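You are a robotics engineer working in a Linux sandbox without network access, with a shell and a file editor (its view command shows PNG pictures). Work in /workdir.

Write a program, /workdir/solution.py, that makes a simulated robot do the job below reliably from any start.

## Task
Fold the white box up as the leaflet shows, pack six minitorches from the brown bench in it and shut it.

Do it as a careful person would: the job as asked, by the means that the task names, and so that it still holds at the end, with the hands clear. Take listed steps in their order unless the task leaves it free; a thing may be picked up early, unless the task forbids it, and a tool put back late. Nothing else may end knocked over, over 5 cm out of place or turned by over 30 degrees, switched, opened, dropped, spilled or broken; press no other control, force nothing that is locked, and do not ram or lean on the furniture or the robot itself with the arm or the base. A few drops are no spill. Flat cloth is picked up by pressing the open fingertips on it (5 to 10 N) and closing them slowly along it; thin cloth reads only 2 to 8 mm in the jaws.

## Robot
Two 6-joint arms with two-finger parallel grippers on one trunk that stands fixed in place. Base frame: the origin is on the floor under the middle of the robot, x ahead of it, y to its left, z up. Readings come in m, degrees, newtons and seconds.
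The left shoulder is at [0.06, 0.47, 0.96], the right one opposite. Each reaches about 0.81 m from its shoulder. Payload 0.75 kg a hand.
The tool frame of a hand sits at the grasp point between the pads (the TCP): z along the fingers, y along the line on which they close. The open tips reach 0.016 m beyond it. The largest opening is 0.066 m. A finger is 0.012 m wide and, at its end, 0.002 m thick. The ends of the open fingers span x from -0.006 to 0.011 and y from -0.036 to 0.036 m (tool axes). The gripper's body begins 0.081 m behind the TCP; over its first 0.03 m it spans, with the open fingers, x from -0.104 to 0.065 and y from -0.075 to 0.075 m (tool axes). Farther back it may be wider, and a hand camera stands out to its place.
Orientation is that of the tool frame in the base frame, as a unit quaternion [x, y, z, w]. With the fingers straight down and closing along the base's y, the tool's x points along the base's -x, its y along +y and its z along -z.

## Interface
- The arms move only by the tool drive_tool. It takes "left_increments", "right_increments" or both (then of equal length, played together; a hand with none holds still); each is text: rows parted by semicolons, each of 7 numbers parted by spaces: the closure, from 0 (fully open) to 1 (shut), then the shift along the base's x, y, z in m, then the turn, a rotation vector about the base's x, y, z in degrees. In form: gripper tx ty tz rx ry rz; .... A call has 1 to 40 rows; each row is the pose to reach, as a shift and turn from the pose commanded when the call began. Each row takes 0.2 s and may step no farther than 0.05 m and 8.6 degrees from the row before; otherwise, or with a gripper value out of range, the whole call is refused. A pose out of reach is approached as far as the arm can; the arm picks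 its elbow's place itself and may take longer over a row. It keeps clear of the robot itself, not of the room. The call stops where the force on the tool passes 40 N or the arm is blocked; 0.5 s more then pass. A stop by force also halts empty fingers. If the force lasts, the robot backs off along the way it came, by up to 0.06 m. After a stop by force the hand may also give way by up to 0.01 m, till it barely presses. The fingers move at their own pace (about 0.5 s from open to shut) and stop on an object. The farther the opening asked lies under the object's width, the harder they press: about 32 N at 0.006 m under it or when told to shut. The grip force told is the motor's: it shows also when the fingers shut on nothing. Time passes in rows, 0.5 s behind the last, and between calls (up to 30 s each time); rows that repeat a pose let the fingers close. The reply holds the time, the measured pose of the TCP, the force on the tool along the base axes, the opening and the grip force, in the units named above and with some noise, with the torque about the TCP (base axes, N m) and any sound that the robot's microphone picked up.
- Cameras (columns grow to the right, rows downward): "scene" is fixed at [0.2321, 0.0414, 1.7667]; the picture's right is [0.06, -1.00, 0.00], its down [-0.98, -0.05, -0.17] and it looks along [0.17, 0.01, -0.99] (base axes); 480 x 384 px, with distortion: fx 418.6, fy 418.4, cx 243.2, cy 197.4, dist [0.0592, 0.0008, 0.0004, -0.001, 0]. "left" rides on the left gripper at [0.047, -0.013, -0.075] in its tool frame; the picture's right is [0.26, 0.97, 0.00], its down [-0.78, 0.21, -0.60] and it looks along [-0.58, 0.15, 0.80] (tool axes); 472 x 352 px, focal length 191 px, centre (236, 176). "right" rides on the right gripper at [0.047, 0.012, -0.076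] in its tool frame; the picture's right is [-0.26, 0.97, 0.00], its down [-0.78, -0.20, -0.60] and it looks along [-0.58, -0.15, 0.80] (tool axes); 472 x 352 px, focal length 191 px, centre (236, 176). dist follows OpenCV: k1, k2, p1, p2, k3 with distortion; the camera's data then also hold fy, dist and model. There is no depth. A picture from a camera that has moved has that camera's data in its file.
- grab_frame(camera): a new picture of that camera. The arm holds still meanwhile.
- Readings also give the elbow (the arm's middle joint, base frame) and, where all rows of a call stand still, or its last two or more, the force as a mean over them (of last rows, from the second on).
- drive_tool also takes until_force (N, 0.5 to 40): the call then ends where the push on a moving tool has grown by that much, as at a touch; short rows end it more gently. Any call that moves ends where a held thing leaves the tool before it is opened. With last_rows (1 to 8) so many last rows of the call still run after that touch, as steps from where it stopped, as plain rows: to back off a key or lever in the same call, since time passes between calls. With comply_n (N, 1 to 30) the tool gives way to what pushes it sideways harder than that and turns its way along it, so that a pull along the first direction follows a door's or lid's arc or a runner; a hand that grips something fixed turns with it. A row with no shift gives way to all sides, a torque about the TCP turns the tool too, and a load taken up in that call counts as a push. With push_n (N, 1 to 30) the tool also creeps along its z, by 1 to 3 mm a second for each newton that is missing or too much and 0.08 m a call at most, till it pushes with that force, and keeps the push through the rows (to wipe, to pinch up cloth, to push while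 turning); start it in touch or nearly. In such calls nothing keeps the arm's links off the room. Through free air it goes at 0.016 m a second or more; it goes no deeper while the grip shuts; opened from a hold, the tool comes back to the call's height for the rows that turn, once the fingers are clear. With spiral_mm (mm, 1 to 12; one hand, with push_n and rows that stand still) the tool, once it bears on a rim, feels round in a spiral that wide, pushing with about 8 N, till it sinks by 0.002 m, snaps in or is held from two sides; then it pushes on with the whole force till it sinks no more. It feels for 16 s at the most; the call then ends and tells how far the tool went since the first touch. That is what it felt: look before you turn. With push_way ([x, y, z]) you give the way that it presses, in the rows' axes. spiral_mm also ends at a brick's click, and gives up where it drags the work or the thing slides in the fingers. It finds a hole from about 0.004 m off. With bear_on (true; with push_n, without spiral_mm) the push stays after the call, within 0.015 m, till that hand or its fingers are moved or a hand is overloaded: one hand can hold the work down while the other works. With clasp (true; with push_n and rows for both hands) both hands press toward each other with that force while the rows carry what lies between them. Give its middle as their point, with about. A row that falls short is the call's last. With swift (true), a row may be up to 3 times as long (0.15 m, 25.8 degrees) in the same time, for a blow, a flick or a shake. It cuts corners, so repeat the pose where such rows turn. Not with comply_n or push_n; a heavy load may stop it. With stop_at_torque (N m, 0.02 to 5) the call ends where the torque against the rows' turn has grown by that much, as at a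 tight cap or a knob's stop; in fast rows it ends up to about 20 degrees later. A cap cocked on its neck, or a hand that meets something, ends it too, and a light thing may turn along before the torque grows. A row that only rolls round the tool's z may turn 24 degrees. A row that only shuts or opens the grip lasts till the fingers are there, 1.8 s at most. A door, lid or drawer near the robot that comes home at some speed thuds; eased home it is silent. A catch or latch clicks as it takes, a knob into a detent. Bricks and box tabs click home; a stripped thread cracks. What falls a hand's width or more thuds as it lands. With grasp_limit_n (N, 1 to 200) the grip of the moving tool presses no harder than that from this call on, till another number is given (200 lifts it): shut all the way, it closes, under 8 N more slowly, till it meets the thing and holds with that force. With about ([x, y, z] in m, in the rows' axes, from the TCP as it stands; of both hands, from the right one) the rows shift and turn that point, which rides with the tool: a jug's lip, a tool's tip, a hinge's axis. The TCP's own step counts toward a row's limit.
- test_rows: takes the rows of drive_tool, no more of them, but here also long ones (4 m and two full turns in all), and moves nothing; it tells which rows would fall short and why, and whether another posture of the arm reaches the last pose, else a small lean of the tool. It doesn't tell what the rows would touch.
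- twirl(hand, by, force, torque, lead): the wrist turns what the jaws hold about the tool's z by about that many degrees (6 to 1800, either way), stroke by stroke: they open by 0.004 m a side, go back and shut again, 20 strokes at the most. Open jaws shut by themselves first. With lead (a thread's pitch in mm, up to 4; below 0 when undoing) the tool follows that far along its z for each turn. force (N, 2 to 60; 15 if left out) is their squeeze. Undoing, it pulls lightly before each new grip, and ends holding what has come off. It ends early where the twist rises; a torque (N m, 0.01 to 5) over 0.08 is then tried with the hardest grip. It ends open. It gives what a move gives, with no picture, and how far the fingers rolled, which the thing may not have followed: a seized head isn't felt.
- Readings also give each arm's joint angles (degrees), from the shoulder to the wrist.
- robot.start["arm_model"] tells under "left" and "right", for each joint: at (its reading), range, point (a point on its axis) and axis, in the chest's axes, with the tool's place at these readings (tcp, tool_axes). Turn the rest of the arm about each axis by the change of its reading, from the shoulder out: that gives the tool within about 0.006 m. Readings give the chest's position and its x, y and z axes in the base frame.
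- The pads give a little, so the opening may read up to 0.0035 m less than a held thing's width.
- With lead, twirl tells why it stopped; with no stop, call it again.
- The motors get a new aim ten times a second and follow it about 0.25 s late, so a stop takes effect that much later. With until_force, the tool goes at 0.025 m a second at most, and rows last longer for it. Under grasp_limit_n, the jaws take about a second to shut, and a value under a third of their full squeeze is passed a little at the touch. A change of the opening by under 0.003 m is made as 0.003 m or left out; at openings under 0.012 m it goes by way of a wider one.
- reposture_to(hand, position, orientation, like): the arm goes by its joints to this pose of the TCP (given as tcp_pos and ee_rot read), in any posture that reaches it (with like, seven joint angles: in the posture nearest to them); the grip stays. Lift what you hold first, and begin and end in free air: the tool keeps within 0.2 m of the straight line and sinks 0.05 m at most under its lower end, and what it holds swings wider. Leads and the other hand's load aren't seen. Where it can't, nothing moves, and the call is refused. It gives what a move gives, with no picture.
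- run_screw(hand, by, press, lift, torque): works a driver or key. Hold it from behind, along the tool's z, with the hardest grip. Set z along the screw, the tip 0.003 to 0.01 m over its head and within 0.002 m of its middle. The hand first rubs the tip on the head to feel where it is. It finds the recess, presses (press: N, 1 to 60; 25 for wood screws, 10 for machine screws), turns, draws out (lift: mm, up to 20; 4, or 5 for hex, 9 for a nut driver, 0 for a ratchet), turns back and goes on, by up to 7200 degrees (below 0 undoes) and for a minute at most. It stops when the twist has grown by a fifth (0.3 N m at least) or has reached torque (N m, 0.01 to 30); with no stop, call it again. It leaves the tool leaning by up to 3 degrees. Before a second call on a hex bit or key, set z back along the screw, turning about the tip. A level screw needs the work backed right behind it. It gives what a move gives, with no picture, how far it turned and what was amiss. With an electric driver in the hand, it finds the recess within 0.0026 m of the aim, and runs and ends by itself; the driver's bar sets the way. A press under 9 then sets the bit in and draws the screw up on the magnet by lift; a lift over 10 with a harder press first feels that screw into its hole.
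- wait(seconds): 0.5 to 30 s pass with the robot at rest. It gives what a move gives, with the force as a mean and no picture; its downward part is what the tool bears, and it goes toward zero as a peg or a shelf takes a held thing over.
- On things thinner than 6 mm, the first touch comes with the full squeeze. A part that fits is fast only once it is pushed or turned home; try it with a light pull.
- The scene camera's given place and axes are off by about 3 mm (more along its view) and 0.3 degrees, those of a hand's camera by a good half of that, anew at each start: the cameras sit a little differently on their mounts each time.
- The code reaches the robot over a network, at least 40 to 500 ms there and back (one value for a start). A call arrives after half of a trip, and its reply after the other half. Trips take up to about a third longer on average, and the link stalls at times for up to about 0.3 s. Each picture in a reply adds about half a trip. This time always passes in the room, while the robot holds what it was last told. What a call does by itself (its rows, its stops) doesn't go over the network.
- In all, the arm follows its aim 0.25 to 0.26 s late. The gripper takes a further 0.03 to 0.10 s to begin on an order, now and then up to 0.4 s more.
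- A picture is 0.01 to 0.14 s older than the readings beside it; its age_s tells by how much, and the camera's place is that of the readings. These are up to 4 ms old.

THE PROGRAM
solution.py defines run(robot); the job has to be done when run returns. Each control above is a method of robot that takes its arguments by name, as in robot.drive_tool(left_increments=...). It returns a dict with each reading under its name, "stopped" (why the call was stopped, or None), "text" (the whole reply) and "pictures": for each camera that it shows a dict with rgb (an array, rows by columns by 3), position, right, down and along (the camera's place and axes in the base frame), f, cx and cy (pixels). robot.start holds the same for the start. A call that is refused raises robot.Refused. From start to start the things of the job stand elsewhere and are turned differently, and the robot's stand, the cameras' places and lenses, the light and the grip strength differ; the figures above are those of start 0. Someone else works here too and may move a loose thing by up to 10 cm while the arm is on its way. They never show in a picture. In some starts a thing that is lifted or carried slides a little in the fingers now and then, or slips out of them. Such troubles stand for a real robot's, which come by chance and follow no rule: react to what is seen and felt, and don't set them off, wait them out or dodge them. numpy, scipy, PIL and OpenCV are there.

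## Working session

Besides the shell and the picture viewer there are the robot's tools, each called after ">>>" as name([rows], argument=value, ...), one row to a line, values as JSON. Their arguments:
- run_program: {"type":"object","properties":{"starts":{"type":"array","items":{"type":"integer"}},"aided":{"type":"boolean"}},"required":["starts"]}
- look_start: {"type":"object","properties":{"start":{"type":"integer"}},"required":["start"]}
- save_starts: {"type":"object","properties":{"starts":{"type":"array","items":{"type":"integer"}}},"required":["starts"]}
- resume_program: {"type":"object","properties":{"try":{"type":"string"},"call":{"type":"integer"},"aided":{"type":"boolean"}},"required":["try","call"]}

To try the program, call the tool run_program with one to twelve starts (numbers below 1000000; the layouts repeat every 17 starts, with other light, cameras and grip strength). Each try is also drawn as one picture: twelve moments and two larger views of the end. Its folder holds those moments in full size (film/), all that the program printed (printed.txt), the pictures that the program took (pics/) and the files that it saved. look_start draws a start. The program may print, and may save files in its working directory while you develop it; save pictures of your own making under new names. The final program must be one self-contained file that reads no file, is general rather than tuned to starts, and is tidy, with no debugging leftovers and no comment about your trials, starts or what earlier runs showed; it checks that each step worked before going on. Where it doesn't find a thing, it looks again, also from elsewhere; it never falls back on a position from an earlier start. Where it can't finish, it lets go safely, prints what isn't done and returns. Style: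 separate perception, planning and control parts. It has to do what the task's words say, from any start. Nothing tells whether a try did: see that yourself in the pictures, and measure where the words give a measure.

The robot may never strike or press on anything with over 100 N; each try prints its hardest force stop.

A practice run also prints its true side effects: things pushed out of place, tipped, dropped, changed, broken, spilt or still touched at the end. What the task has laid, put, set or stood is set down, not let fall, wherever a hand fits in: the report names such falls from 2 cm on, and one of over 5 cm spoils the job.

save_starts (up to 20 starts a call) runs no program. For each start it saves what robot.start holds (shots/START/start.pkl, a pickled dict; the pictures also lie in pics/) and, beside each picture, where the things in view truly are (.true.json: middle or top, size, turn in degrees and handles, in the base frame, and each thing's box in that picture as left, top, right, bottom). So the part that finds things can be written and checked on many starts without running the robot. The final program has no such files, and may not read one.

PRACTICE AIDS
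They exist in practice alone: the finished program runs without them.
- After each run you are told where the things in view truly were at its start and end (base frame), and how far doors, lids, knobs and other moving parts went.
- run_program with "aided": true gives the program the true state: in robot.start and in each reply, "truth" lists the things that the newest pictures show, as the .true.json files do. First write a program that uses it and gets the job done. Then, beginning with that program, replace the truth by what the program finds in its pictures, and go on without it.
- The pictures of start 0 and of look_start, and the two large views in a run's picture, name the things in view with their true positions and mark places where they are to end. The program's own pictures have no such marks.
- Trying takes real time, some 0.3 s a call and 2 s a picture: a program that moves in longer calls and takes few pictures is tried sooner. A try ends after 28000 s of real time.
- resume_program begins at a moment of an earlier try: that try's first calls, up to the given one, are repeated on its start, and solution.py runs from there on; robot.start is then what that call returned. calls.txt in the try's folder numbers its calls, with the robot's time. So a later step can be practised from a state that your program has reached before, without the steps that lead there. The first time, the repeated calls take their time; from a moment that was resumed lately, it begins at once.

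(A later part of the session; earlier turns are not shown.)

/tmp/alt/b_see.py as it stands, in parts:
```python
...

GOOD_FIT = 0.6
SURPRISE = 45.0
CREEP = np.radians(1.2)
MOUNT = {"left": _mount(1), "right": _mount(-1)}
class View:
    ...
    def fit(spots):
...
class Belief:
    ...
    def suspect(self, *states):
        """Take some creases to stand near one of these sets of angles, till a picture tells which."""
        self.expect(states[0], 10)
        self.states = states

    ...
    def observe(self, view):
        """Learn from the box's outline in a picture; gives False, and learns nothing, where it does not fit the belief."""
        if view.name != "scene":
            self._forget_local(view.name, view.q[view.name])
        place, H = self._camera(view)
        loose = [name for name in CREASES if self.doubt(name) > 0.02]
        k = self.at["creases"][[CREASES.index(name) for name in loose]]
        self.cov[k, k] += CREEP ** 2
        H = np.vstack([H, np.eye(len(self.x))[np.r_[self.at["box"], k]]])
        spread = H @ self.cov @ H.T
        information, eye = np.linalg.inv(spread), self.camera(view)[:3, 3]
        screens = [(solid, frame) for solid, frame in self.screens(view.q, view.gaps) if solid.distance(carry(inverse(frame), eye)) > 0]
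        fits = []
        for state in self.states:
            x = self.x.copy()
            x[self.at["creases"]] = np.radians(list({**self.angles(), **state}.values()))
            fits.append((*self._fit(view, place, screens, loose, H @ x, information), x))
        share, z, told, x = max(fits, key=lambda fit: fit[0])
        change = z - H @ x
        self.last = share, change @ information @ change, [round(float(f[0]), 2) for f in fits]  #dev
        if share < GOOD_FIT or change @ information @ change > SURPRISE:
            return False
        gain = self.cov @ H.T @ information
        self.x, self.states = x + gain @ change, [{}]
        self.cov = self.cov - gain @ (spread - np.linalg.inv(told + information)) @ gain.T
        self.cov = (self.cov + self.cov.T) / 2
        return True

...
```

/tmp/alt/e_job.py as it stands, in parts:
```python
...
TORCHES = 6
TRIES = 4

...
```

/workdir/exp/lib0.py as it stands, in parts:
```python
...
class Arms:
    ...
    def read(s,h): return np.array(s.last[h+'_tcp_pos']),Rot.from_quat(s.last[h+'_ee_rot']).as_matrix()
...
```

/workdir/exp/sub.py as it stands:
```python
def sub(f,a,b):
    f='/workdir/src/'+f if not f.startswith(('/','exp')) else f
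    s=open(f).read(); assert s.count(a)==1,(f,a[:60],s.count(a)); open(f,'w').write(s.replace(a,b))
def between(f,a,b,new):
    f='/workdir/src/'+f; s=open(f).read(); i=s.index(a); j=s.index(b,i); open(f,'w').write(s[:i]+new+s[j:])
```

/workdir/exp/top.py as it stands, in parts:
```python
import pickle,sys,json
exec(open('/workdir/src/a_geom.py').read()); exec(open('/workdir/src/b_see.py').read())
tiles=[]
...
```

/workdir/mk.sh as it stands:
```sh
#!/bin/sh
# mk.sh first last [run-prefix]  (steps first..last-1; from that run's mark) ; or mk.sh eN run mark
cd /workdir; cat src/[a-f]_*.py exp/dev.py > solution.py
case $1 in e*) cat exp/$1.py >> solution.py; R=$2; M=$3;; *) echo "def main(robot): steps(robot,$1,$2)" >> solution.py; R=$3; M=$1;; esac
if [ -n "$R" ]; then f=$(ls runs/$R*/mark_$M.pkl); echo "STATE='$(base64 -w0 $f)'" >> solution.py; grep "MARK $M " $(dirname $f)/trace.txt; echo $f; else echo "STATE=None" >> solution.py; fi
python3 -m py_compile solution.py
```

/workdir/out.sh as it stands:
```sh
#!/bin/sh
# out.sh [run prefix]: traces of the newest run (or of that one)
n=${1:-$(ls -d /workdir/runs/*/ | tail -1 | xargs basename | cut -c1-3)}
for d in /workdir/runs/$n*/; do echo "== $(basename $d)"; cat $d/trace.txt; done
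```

```bash
cut -c1-600 /tmp/v0.txt; echo; cut -c1-600 /tmp/v1.txt
```

```text
067_start22 108l:0.51/0 109l:0.49/0 119l:0.50/0 120l:0.50/0 256l:0.76/1 289l:0.65/4 291l:0.67/4 293l:0.71/2 306l:0.64/3 319l:0.62/1 335l:0.58/1 337l:0.63/2 359l:0.54/2 361l:0.65/1 383l:0.56/3 385l:0.63/0 398l:0.58/2 400l:0.68/1 413l:0.54/2 415l:0.69/0 428l:0.56/2 430l:0.65/0 443l:0.58/3 445l:0.63/0 458l:0.58/3 460l:0.64/0 473l:0.56/2 475l:0.66/0 498l:0.65/0 500l:0.51/3 502l:0.63/0 527l:0.53/4 529l:0.63/0 542l:0.59/3 544l:0.65/0 557l:0.49/3 559l:0.65/0 572l:0.57/3 574l:0.60/0 587l:0.58/3 589l:0.65/0 602l:0.55/4 604l:0.67/1 617l:0.59/3 619l:0.63/0 634l:0.76/3 642l:0.62/0 644l:0.57/3 646l:0.59/0 
067_start2 65l:0.96/17 88r:0.45/12 89r:0.36/3 94r:0.41/14 95r:0.41/3 252l:0.74/2 266l:0.75/1 279l:0.74/2 294l:0.78/1 310l:0.73/2 325l:0.76/1 341l:0.66/2 356l:0.73/1 361r:0.77/2 376l:0.78/19 379r:0.60/5 t103
067_start24 81r:0.59/12 82r:0.30/3 87r:0.54/13 88r:0.23/3 323l:0.68/1 340l:0.68/2 355l:0.69/1 370l:0.74/1 388l:0.64/1 403l:0.64/0 419l:0.68/1 435l:0.65/1 437l:0.72/1 440r:0.74/1 455l:0.71/1 458r:0.46/3 t123
067_start33 88r:0.42/9 89r:0.39/3 94r:0.41/13 95r:0.49/4 276l:0.85/295 288l:0.04/15 290l:0.43/3 291l:0.51/0 294l:0.74/0 296l:0.66/1 443l:0.75/1 461l:0.71/1 t113
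067_start26 417r:0.64/3 t96
067_start18 56l:0.95/16 76r:0.45/10 77r:0.35/2 82r:0.55/20 83r:0.49/7 222l:0.77/1 256l:0.78/1 258l:0.74/1 272l:0.75/0 285l:0.72/1 299l:0.71/1 327l:0.70/0 343l:0.67/1 359l:0.69/1 375l:0.71/0 390l:0.71/1 406l:0.70/1 408l:0.71/1 426l:0.71/1 429r:0.77/4 t104
[0.04 0.53 0.58 0.74 0.92 0.97] box [-3.41  0.69] [1.85 1.83] {'near side': '0.0±0.5', 'far side': '-0.1±0.5', 'far back ear': '0.7±0.6', 'far front ear': '-1.5±0.7', 'front': '-1.1±0.4', 'back': '-1.5±2.9', 'far wing': '-0.3±0.8', 'near wing': '0.5±1.2', 'flap': '1.0±1.2', 'near back ear': '0.5±0.6', 'lid': '1.3±0.7'}
0.008 {'good': 339, 'rej': 4, 'WRONG': 4} ['22:273l e4 s0.66', '22:732l e8 s0.62', '33:120r e9 s0.72', '26:261l e9 s0.66']
0.02 {'good': 328, 'rej': 19} []
0.06 {'rej': 206, 'good': 137, 'WRONG': 4} ['22:273l e4 s0.66', '22:833l e32 s0.75', 't2:304l e60 s0.61', '26:399r e6 s0.60']

067_start22 80r:0.65/1 289l:0.74/1 291l:0.69/5 293l:0.75/2 306l:0.64/3 319l:0.66/2 335l:0.66/1 337l:0.67/1 359l:0.65/3 361l:0.73/2 383l:0.61/4 385l:0.72/1 398l:0.62/2 400l:0.71/1 413l:0.57/2 415l:0.70/1 428l:0.62/2 430l:0.70/1 443l:0.65/3 445l:0.73/1 458l:0.61/4 460l:0.66/1 473l:0.64/3 475l:0.77/1 498l:0.68/1 500l:0.59/3 502l:0.69/1 527l:0.57/5 529l:0.58/1 542l:0.61/4 544l:0.61/1 557l:0.59/4 559l:0.64/0 572l:0.61/3 574l:0.66/1 587l:0.63/3 589l:0.73/2 602l:0.60/5 604l:0.75/1 617l:0.64/3 619l:0.76/1 634l:0.76/3 642l:0.66/0 644l:0.58/3 646l:0.65/1 648s:0.75/1 669l:0.61/4 671l:0.69/1 684l:0.59/3 6
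067_start2 65l:0.96/17 88r:0.41/12 89r:0.32/3 94r:0.37/15 95r:0.38/3 250l:0.77/1 252l:0.75/2 266l:0.73/1 279l:0.72/1 294l:0.76/1 310l:0.70/1 325l:0.75/1 361r:0.74/1 376l:0.78/19 379r:0.58/5 t103
067_start24 81r:0.57/12 82r:0.26/3 87r:0.56/13 88r:0.22/3 323l:0.71/1 340l:0.70/3 355l:0.69/1 370l:0.72/1 388l:0.69/1 403l:0.67/0 419l:0.68/1 435l:0.69/1 437l:0.71/1 440r:0.69/1 455l:0.71/1 458r:0.48/3 t119
067_start33 88r:0.42/9 89r:0.39/3 94r:0.39/13 95r:0.47/4 252l:0.76/2 276l:0.88/295 288l:0.04/15 290l:0.45/3 291l:0.52/0 294l:0.74/0 296l:0.68/1 334l:0.75/1 461l:0.72/1 464r:0.70/7 t111
067_start26 399r:0.76/1 417r:0.64/3 t92
067_start18 56l:0.95/16 76r:0.47/15 77r:0.33/2 82r:0.56/20 83r:0.48/7 258l:0.76/1 272l:0.73/0 285l:0.72/1 299l:0.74/1 313l:0.77/1 327l:0.70/0 343l:0.72/1 359l:0.69/1 375l:0.74/1 390l:0.72/1 406l:0.74/1 408l:0.74/2 426l:0.71/0 429r:0.77/4 t113
[0.04 0.58 0.62 0.75 0.91 0.96] box [-3.19  0.7 ] [1.94 1.77] {'near side': '-0.1±0.8', 'far side': '-0.0±0.4', 'far back ear': '0.7±0.7', 'far front ear': '-1.4±0.7', 'front': '-1.2±0.1', 'back': '-1.6±2.8', 'lid': '1.5±0.7', 'far wing': '-0.4±0.8', 'near wing': '0.5±1.2', 'flap': '0.8±1.4', 'near back ear': '0.6±0.7'}
0.008 {'good': 365, 'WRONG': 5, 'rej': 5} ['22:116r e9 s0.62', '24:365l e8 s0.65', '33:120r e9 s0.74', '33:296l e7 s0.69', '33:416l e10 s0.71']
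0.02 {'good': 352, 'rej': 21, 'WRONG': 2} ['t2:361r e32 s0.69', '26:201r e21 s0.62']
0.06 {'rej': 220, 'good': 153, 'WRONG': 2} ['24:318l e65 s0.67', '26:377l e48 s0.60']
```

```bash
cd /workdir && cp /tmp/alt/b_see.py src/b_see.py && cat > /tmp/e.py <<'E'
exec(open('exp/sub.py').read())
sub('b_see.py','''        share, z, told, x = max(fits, key=lambda fit: fit[0])
''','''        share, z, told, x = max(fits, key=lambda fit: fit[0] + HEAD_START * (fit is fits[0]))
''')
sub('b_see.py','GOOD_FIT = 0.6\n','GOOD_FIT = 0.6\nHEAD_START = 0.07\n')
sub('b_see.py','"""Take some creases to stand near one of these sets of angles, till a picture tells which."""','"""Take some creases to stand near one of these sets of angles, most likely the first, till a picture tells which."""')
sub('e_job.py','TRIES = 4','TRIES = 6')
E
python3 /tmp/e.py; awk '/STEP 12/,/STEP 13/' runs/066_start8/trace.txt | grep -v see# | cut -c1-200 | tail -32; ls runs/066_start8; grep -i "fall\|fell\|side eff" -r runs/066_start8/*.txt | cut -c1-400
```

```text
#341 872s gripped (0, -1) 0 False r[ -19 -348    4] e[-3 -3 -2] g27.5/24 F3 | 336 117 741 y0 t0 NS89 ridge86 inner93 NW90 flap68 lid2 FW89 FS89
#342 877s carried r[-43   0  75] e[-2 -3 -1] g27.4/23 F1 | 336 117 741 y0 t0 NS89 NBE90 ridge86 back34 inner93 NW90 FBE92 FS89
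#346 882s laid r[-42   2   9] e[-1 -1 -2] g36.6/0 F3 | 336 117 741 y0 t0 NS89 NFE90 NBE90 front89 ridge86 back34 inner93 FS89
torches [(-36, 2, 1), (-43, 42, 0), (44, 3, 0), (43, 45, 2), (271, -323, -24), (106, -363, 15)]
#358 910s gripped (0, 1) 0 False r[ 106 -362    6] e[-1  0  0] g27.5/24 F3 | 336 117 741 y0 t0 NS89 ridge86 inner93 NW90 flap68 lid2 FW89 FS89
#359 913s carried r[  30 -170   31] e[-3  1 -1] g27.5/24 F1 | 336 117 741 y0 t0 NS89 NBE90 ridge86 back34 inner93 flap68 FBE92 FS89
#363 919s laid r[  35 -175    4] e[ 1 -4 -1] g36.7/0 F2 | 336 117 741 y0 t0 NS89 NBE90 ridge86 back34 inner93 flap68 FBE92 FS89
torches [(-37, 2, 1), (-43, 42, 0), (44, 4, 1), (43, 46, 2), (271, -323, -24), (34, -175, 31)]
#375 945s gripped (0, 1) -7 False l[  33 -171    2] e[-2  4 -5] g28.6/24 F2 | 336 117 741 y0 t0 NS89 NBE90 front89 ridge86 back34 inner93 FBE92 FS89
#376 947s carried l[ 42 -39  72] e[ 1 -1  0] g28.6/24 F-4 | 336 117 741 y0 t0 NS89 NBE90 front89 ridge86 back34 inner93 FBE92 FS89
#381 954s laid l[ 41 -37   8] e[0 1 0] g37.7/0 F3 | 336 117 741 y0 t0 NS89 NBE90 front89 ridge86 back34 inner93 FBE92 FS89
torches [(-37, 1, 0), (39, 4, 1), (-43, 42, 0), (39, -37, 1), (44, 46, 2), (271, -323, -24)]
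#391 972s gripped (15, -1) 0 False r[ 277 -325    3] e[-1 -1 -4] g27.9/24 F3 | 336 117 741 y0 t0 ridge86 inner93 NW90 flap68 lid2 FW89 FS89
#392 977s carried r[-42 -40  74] e[-5 -2  0] g27.5/24 F1 | 336 117 741 y0 t0 NS89 NBE90 ridge86 back34 inner93 NW90 FBE92 FS89
#396 982s laid r[-35 -40   6] e[ 1 -2 -2] g36.7/0 F2 | 335 116 741 y0 t0 NS89 NFE90 NBE90 front89 ridge86 back34 inner93 FS89
torches [(-38, -43, -1), (29, -40, 3), (-37, 1, 0), (37, 4, 2), (-43, 41, 0), (43, 45, 2)]
#404 1004s gripped (0, -1) 0 True l[ 26 -38   9] e[-1  2  1] g27.4/24 F4 | 335 116 741 y0 t0 NS89 NFE90 front89 ridge86 inner93 FBE92 FS89 FFE90
#405 1006s carried l[ 40 -38  73] e[-1  0  0] g27.4/24 F0 | 335 116 741 y0 t0 NS89 NFE90 front89 ridge86 inner93 FBE92 FS89 FFE90
#408 1010s laid l[ 40 -38   7] e[-1  0  0] g36.6/0 F3 | 335 116 741 y0 t0 NS89 NFE90 front89 ridge86 inner93 FBE92 FS89 FFE90
torches [(-37, -42, 0), (-37, 2, 0), (38, 4, 1), (-43, 42, -1), (56, -38, -1), (44, 46, 2)]
#416 1027s gripped (0, -1) 0 False l[ 57 -38   8] e[ 0  1 -1] g27.7/24 F4 | 335 116 741 y0 t0 NS89 NFE90 front89 ridge86 back34 inner93 FBE92 FS89
#417 1028s carried l[ 41 -38  71] e[ 0  0 -1] g27.7/24 F-4 | 335 116 741 y0 t0 NS89 NFE90 front89 ridge86 back34 inner93 FBE92 FS89
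#421 1034s laid l[ 40 -37   6] e[-1  1 -1] g36.9/0 F3 | 335 116 741 y0 t0 NS89 NFE90 front89 ridge86 back34 inner93 FBE92 FS89
torches [(-39, -42, -1), (29, -41, 1), (-37, 2, 1), (40, 5, 1), (-43, 43, 0), (44, 46, 2)]
! not seen
torches [(-40, -42, -1), (27, -40, 0), (-37, 2, -1), (39, 4, 1), (-43, 42, 0), (43, 46, 2)]
#434 1060s gripped (0, 1) 0 False l[ 41 -38   7] e[ 0  1 -1] g27.7/23 F3 | 335 116 741 y0 t0 NS89 NFE90 front89 ridge86 back34 inner93 FBE92 FS89
   #435 SAYS ['stopped in row 6 (left hand): the held thing left the tool; the commanded pose is now the measured one']
#435 1063s carried l[ 39 -37  72] e[0 0 0] g0.0/20 F1 | 335 116 741 y0 t0 NS89 NFE90 front89 ridge86 back34 inner93 FBE92 FS89
torches [(-38, -42, 0), (-37, 3, 1), (37, 5, 2), (-43, 43, 0), (43, 46, 2), (43, -33, -3)]
MARK 13 440
STEP 13 shut the box 1067s
calls.txt
film
film.png
log.pkl
mark_0.pkl
mark_1.pkl
mark_10.pkl
mark_11.pkl
mark_12.pkl
mark_13.pkl
mark_2.pkl
mark_3.pkl
mark_4.pkl
mark_5.pkl
mark_6.pkl
mark_7.pkl
mark_8.pkl
mark_9.pkl
pics
printed.txt
solution.py
trace.txt
```

```bash
cd /workdir && ./mk.sh 13 99 066_start8
```

```text
MARK 13 440
runs/066_start8/mark_13.pkl
```

>>> resume_program(try="066_start8", call=440, aided=true)

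```text
start 8: the program ran to its end; ended at 1273 s after 103 calls; force stops 0; side effects: none; picture: runs/068_start8/film.png
truly, at the start (base frame, m): white box middle [0.447, 0.112, 0.741], turned 9.0 degrees; minitorch middle [0.315, -0.227, 0.749], turned -3.0 degrees; white box inside top [0.447, 0.113, 0.743], turned 9.0 degrees; minitorch middle [0.605, -0.206, 0.749], turned -24.0 degrees; minitorch middle [0.589, -0.129, 0.749], turned -2.0 degrees; minitorch middle [0.439, -0.246, 0.749], turned 16.0 degrees; minitorch middle [0.467, -0.144, 0.749], turned -22.0 degrees; minitorch middle [0.323, -0.162, 0.749], turned 8.0 degrees; white box left side middle [0.323, 0.091, 0.741], turned to 0.0 degrees (shut 90.0, open 0.0); white box left front ear middle [0.342, -0.02, 0.741], turned to -0.0 degrees (shut 90.0, open 0.0); white box left back ear middle [0.305, 0.2, 0.741], turned to 0.0 degrees (shut 90.0, open 0.0); white box front wall middle [0.465, 0.002, 0.741], turned to -0.0 degrees (shut 90.0, open 0.0); white box wall top middle [0.47, -0.025, 0.741], turned to -0.0 degrees (shut 90.0, open 0.0); white box back wall middle [0.429, 0.221, 0.741], turned to -0.0 degrees (shut 90.0, open 0.0); white box inner wall middle [0.474, -0.051, 0.741], turned to -0.0 degrees (shut 90.0, open 0.0); white box left lid wing middle [0.297, 0.31, 0.741], turned to 0.0 degrees (shut 90.0, open 0.0)
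truly, at the end (base frame, m): white box middle [0.334, 0.117, 0.741], turned 0.0 degrees; white box inside top [0.334, 0.119, 0.743], turned 0.0 degrees; black plug middle [0.492, 0.68, 0.746], turned -90.0 degrees; white box back wall middle [0.334, 0.205, 0.766], turned to 87.6 degrees (shut 90.0, open 0.0)
truly, parts that move: white box left side turns from 90 (shut) to 0 (open) degrees: 0 at the start, 0 to 122.6 on the way, 89.5 at the end; white box left front ear turns from 90 (shut) to 0 (open) degrees: -0 at the start, -0.2 to 139.8 on the way, 89.6 at the end; white box left back ear turns from 90 (shut) to 0 (open) degrees: 0 at the start, 0 to 159.3 on the way, 90.7 at the end; white box front wall turns from 90 (shut) to 0 (open) degrees: -0 at the start, -0.8 to 91.5 on the way, 89.4 at the end; white box wall top turns from 90 (shut) to 0 (open) degrees: -0 at the start, -0.2 to 96.7 on the way, 86.4 at the end; white box back wall turns from 90 (shut) to 0 (open) degrees: -0 at the start, -0.4 to 90.6 on the way, 87.6 at the end; white box inner wall turns from 90 (shut) to 0 (open) degrees: -0 at the start, -0 to 109.1 on the way, 92.8 at the end; white box left lid wing turns from 90 (shut) to 0 (open) degrees: 0 at the start, -0.2 to 159 on the way, 89.5 at the end
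The end
```

```bash
cd /workdir && ./out.sh 068 | grep -v "see#" | cut -c1-130 | head -40; ./mk.sh 0 99
```

```text
== 068_start8
MARK 13 440
STEP 13 pack six torches 1068s
torches [(-37, -41, -1), (-37, 3, 0), (38, 6, 1), (-43, 43, -1), (66, -35, -2), (43, 46, 2)]
#447 1077s gripped (0, -1) 0 False l[-38 -40   7] e[ 0  1 -1] g27.5/24 F6 | 335 116 741 y0 t0 NS89 NBE90 front89 ridge86 back34 in
#448 1078s carried l[-40 -37  34] e[ 1  1 -1] g27.5/24 F-5 | 335 116 741 y1 t0 NS89 NBE90 front89 ridge86 back34 inner93 FS89 FFE9
#451 1083s laid l[-43 -38   7] e[-2  0 -1] g36.7/0 F3 | 335 116 741 y1 t0 NS89 NBE90 front89 ridge86 back34 inner93 FS89 FFE90
torches [(-42, -38, 1), (-37, 4, 0), (38, 6, 1), (-42, 43, -1), (44, 46, 1), (66, -34, -2)]
#460 1095s gripped (0, 1) 0 False l[-38   2   9] e[-1 -1  1] g27.5/24 F5 | 335 116 741 y0 t0 NS89 NBE90 front89 ridge86 back34 inn
#461 1097s carried l[-41   2  37] e[ 0 -1  1] g27.5/24 F-5 | 335 116 741 y0 t0 NS89 NBE90 front89 ridge86 back34 inner93 FBE92 FS8
#464 1101s laid l[-41   3   8] e[0 0 0] g36.4/0 F4 | 335 116 741 y0 t0 NS89 NBE90 front89 ridge86 back34 inner93 FBE92 FS89
torches [(-42, -40, 1), (-40, 4, 1), (-44, 46, 0), (43, 7, 0), (43, 47, 1), (65, -34, -1)]
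#471 1112s gripped (15, 1) 0 False l[-50  44   9] e[-1 -1  0] g27.4/24 F5 | 335 116 741 y1 t0 NS89 NBE90 front89 ridge86 back34 in
#472 1114s carried l[-47  44  37] e[-1  0 -1] g27.4/23 F-6 | 335 116 741 y1 t0 NS89 NBE90 front89 ridge86 back34 inner93 FBE92 FS8
#474 1118s laid l[-46  45  11] e[0 1 0] g36.6/0 F4 | 335 116 741 y1 t0 NS89 NBE89 front89 ridge86 back34 inner93 FBE92 FS89
torches [(-42, -40, 1), (-39, 3, 1), (-39, 46, -1), (44, 7, -2), (43, 46, 2), (66, -34, -2)]
#481 1132s gripped (0, -1) 0 True l[28  2  6] e[ 0  0 -2] g27.2/24 F5 | 335 116 741 y0 t0 NS89 front89 ridge86 back34 inner93 FBE9
#482 1134s carried l[42  3 37] e[1 0 0] g27.2/24 F-5 | 335 116 741 y0 t0 NBE88 front89 ridge86 back34 inner93 FBE92 FS89 FFE90
#484 1138s laid l[39  4  8] e[-2  1 -1] g36.4/0 F3 | 335 116 741 y0 t0 NBE88 front89 ridge86 back34 inner93 FBE92 FS89 FFE90
torches [(-42, -40, 1), (-40, 3, 1), (-40, 46, -1), (66, -36, 1), (42, 50, 1), (57, 6, -2)]
#493 1155s gripped (0, 1) 0 False l[ 64 -33   7] e[-1  3 -1] g27.5/24 F3 | 335 116 741 y0 t0 NS89 front89 ridge86 back34 inner93 F
#494 1156s carried l[ 40 -37  34] e[-1  1 -2] g27.5/24 F-6 | 335 116 741 y1 t0 NS89 front89 ridge86 back34 inner93 FBE92 FS89 FFE9
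#498 1161s laid l[ 41 -39   7] e[ 0 -1  0] g36.7/0 F3 | 335 116 741 y1 t0 NS89 front89 ridge86 back34 inner93 FBE92 FS89 FFE90
torches [(-42, -40, 1), (-40, 3, 1), (-39, 45, -1), (42, -38, 3), (42, 50, 2), (57, 6, -2)]
#507 1178s gripped (0, -1) 7 True l[29 44  8] e[ 0 -1 -2] g28.6/24 F5 | 335 116 741 y1 t0 NBE88 front89 ridge86 back34 inner93 FBE
#508 1179s carried l[42 45 34] e[ 1  1 -1] g28.6/24 F-5 | 335 116 741 y1 t0 NBE88 front89 ridge86 back34 inner93 FBE92 FS89 FFE90
#512 1185s laid l[40 44  8] e[-1  0  1] g37.7/0 F2 | 335 116 741 y1 t0 NBE88 front89 ridge86 back34 inner93 FBE91 FS89 FFE90
torches [(-42, -40, 0), (-40, 3, 1), (-40, 45, 0), (42, -38, 2), (59, 2, 3), (55, 45, 0)]
MARK 14 517
STEP 14 shut the box 1194s
#522 1210s horn l[  2 333 138] e[ 2  2 -1] g0.0/19 F3 r[ -2 -83  35] e[-2 -2 -4] g20.6/1 F6 | 335 116 741 y1 t0 NS89 front89 ridge
#523 1218s up l[ 1 76 68] e[ 1 -3  2] g66.0/1 F6 r[ -2 -82  32] e[-2 -2 -7] g20.2/1 F3 | 335 113 741 y0 t0 NBE90 front89 ridge86 b
#525 1222s behind l[ 1 69 60] e[ 1  2 -1] g65.6/0 F4 r[   0 -150  135] e[ 0 -4 -1] g63.9/0 F-4 | 335 113 741 y0 t0 NBE90 ridge86 b
#526 1227s low l[ 0 67 59] e[ 0  0 -1] g65.6/0 F2 r[  1 -80  85] e[1 0 3] g63.9/0 F2 | 335 112 741 y0 t0 NBE90 front89 ridge86 bac
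#528 1230s pushed l[ 0 67 59] e[ 0  0 -1] g65.8/0 F3 r[ -1 -54  84] e[-1  0  2] g25.7/1 F3 | 334 117 741 y0 t0 NBE89 front89 ridge
#529 1232s in l[ 0 67 59] e[ 0  0 -1] g65.8/1 F4 r[  0 -57  69] e[0 0 0] g24.0/4 F4 | 334 118 741 y0 t0 front89 ridge86 back86 inn
#531 1237s pressed l[ 0 67 59] e[ 0  0 -2] g65.6/0 F3 r[ -3 -93  38] e[-3 -4 -7] g52.5/0 F5 | 334 117 741 y0 t0 front89 ridge86 ba
MARK end 542
The end
```

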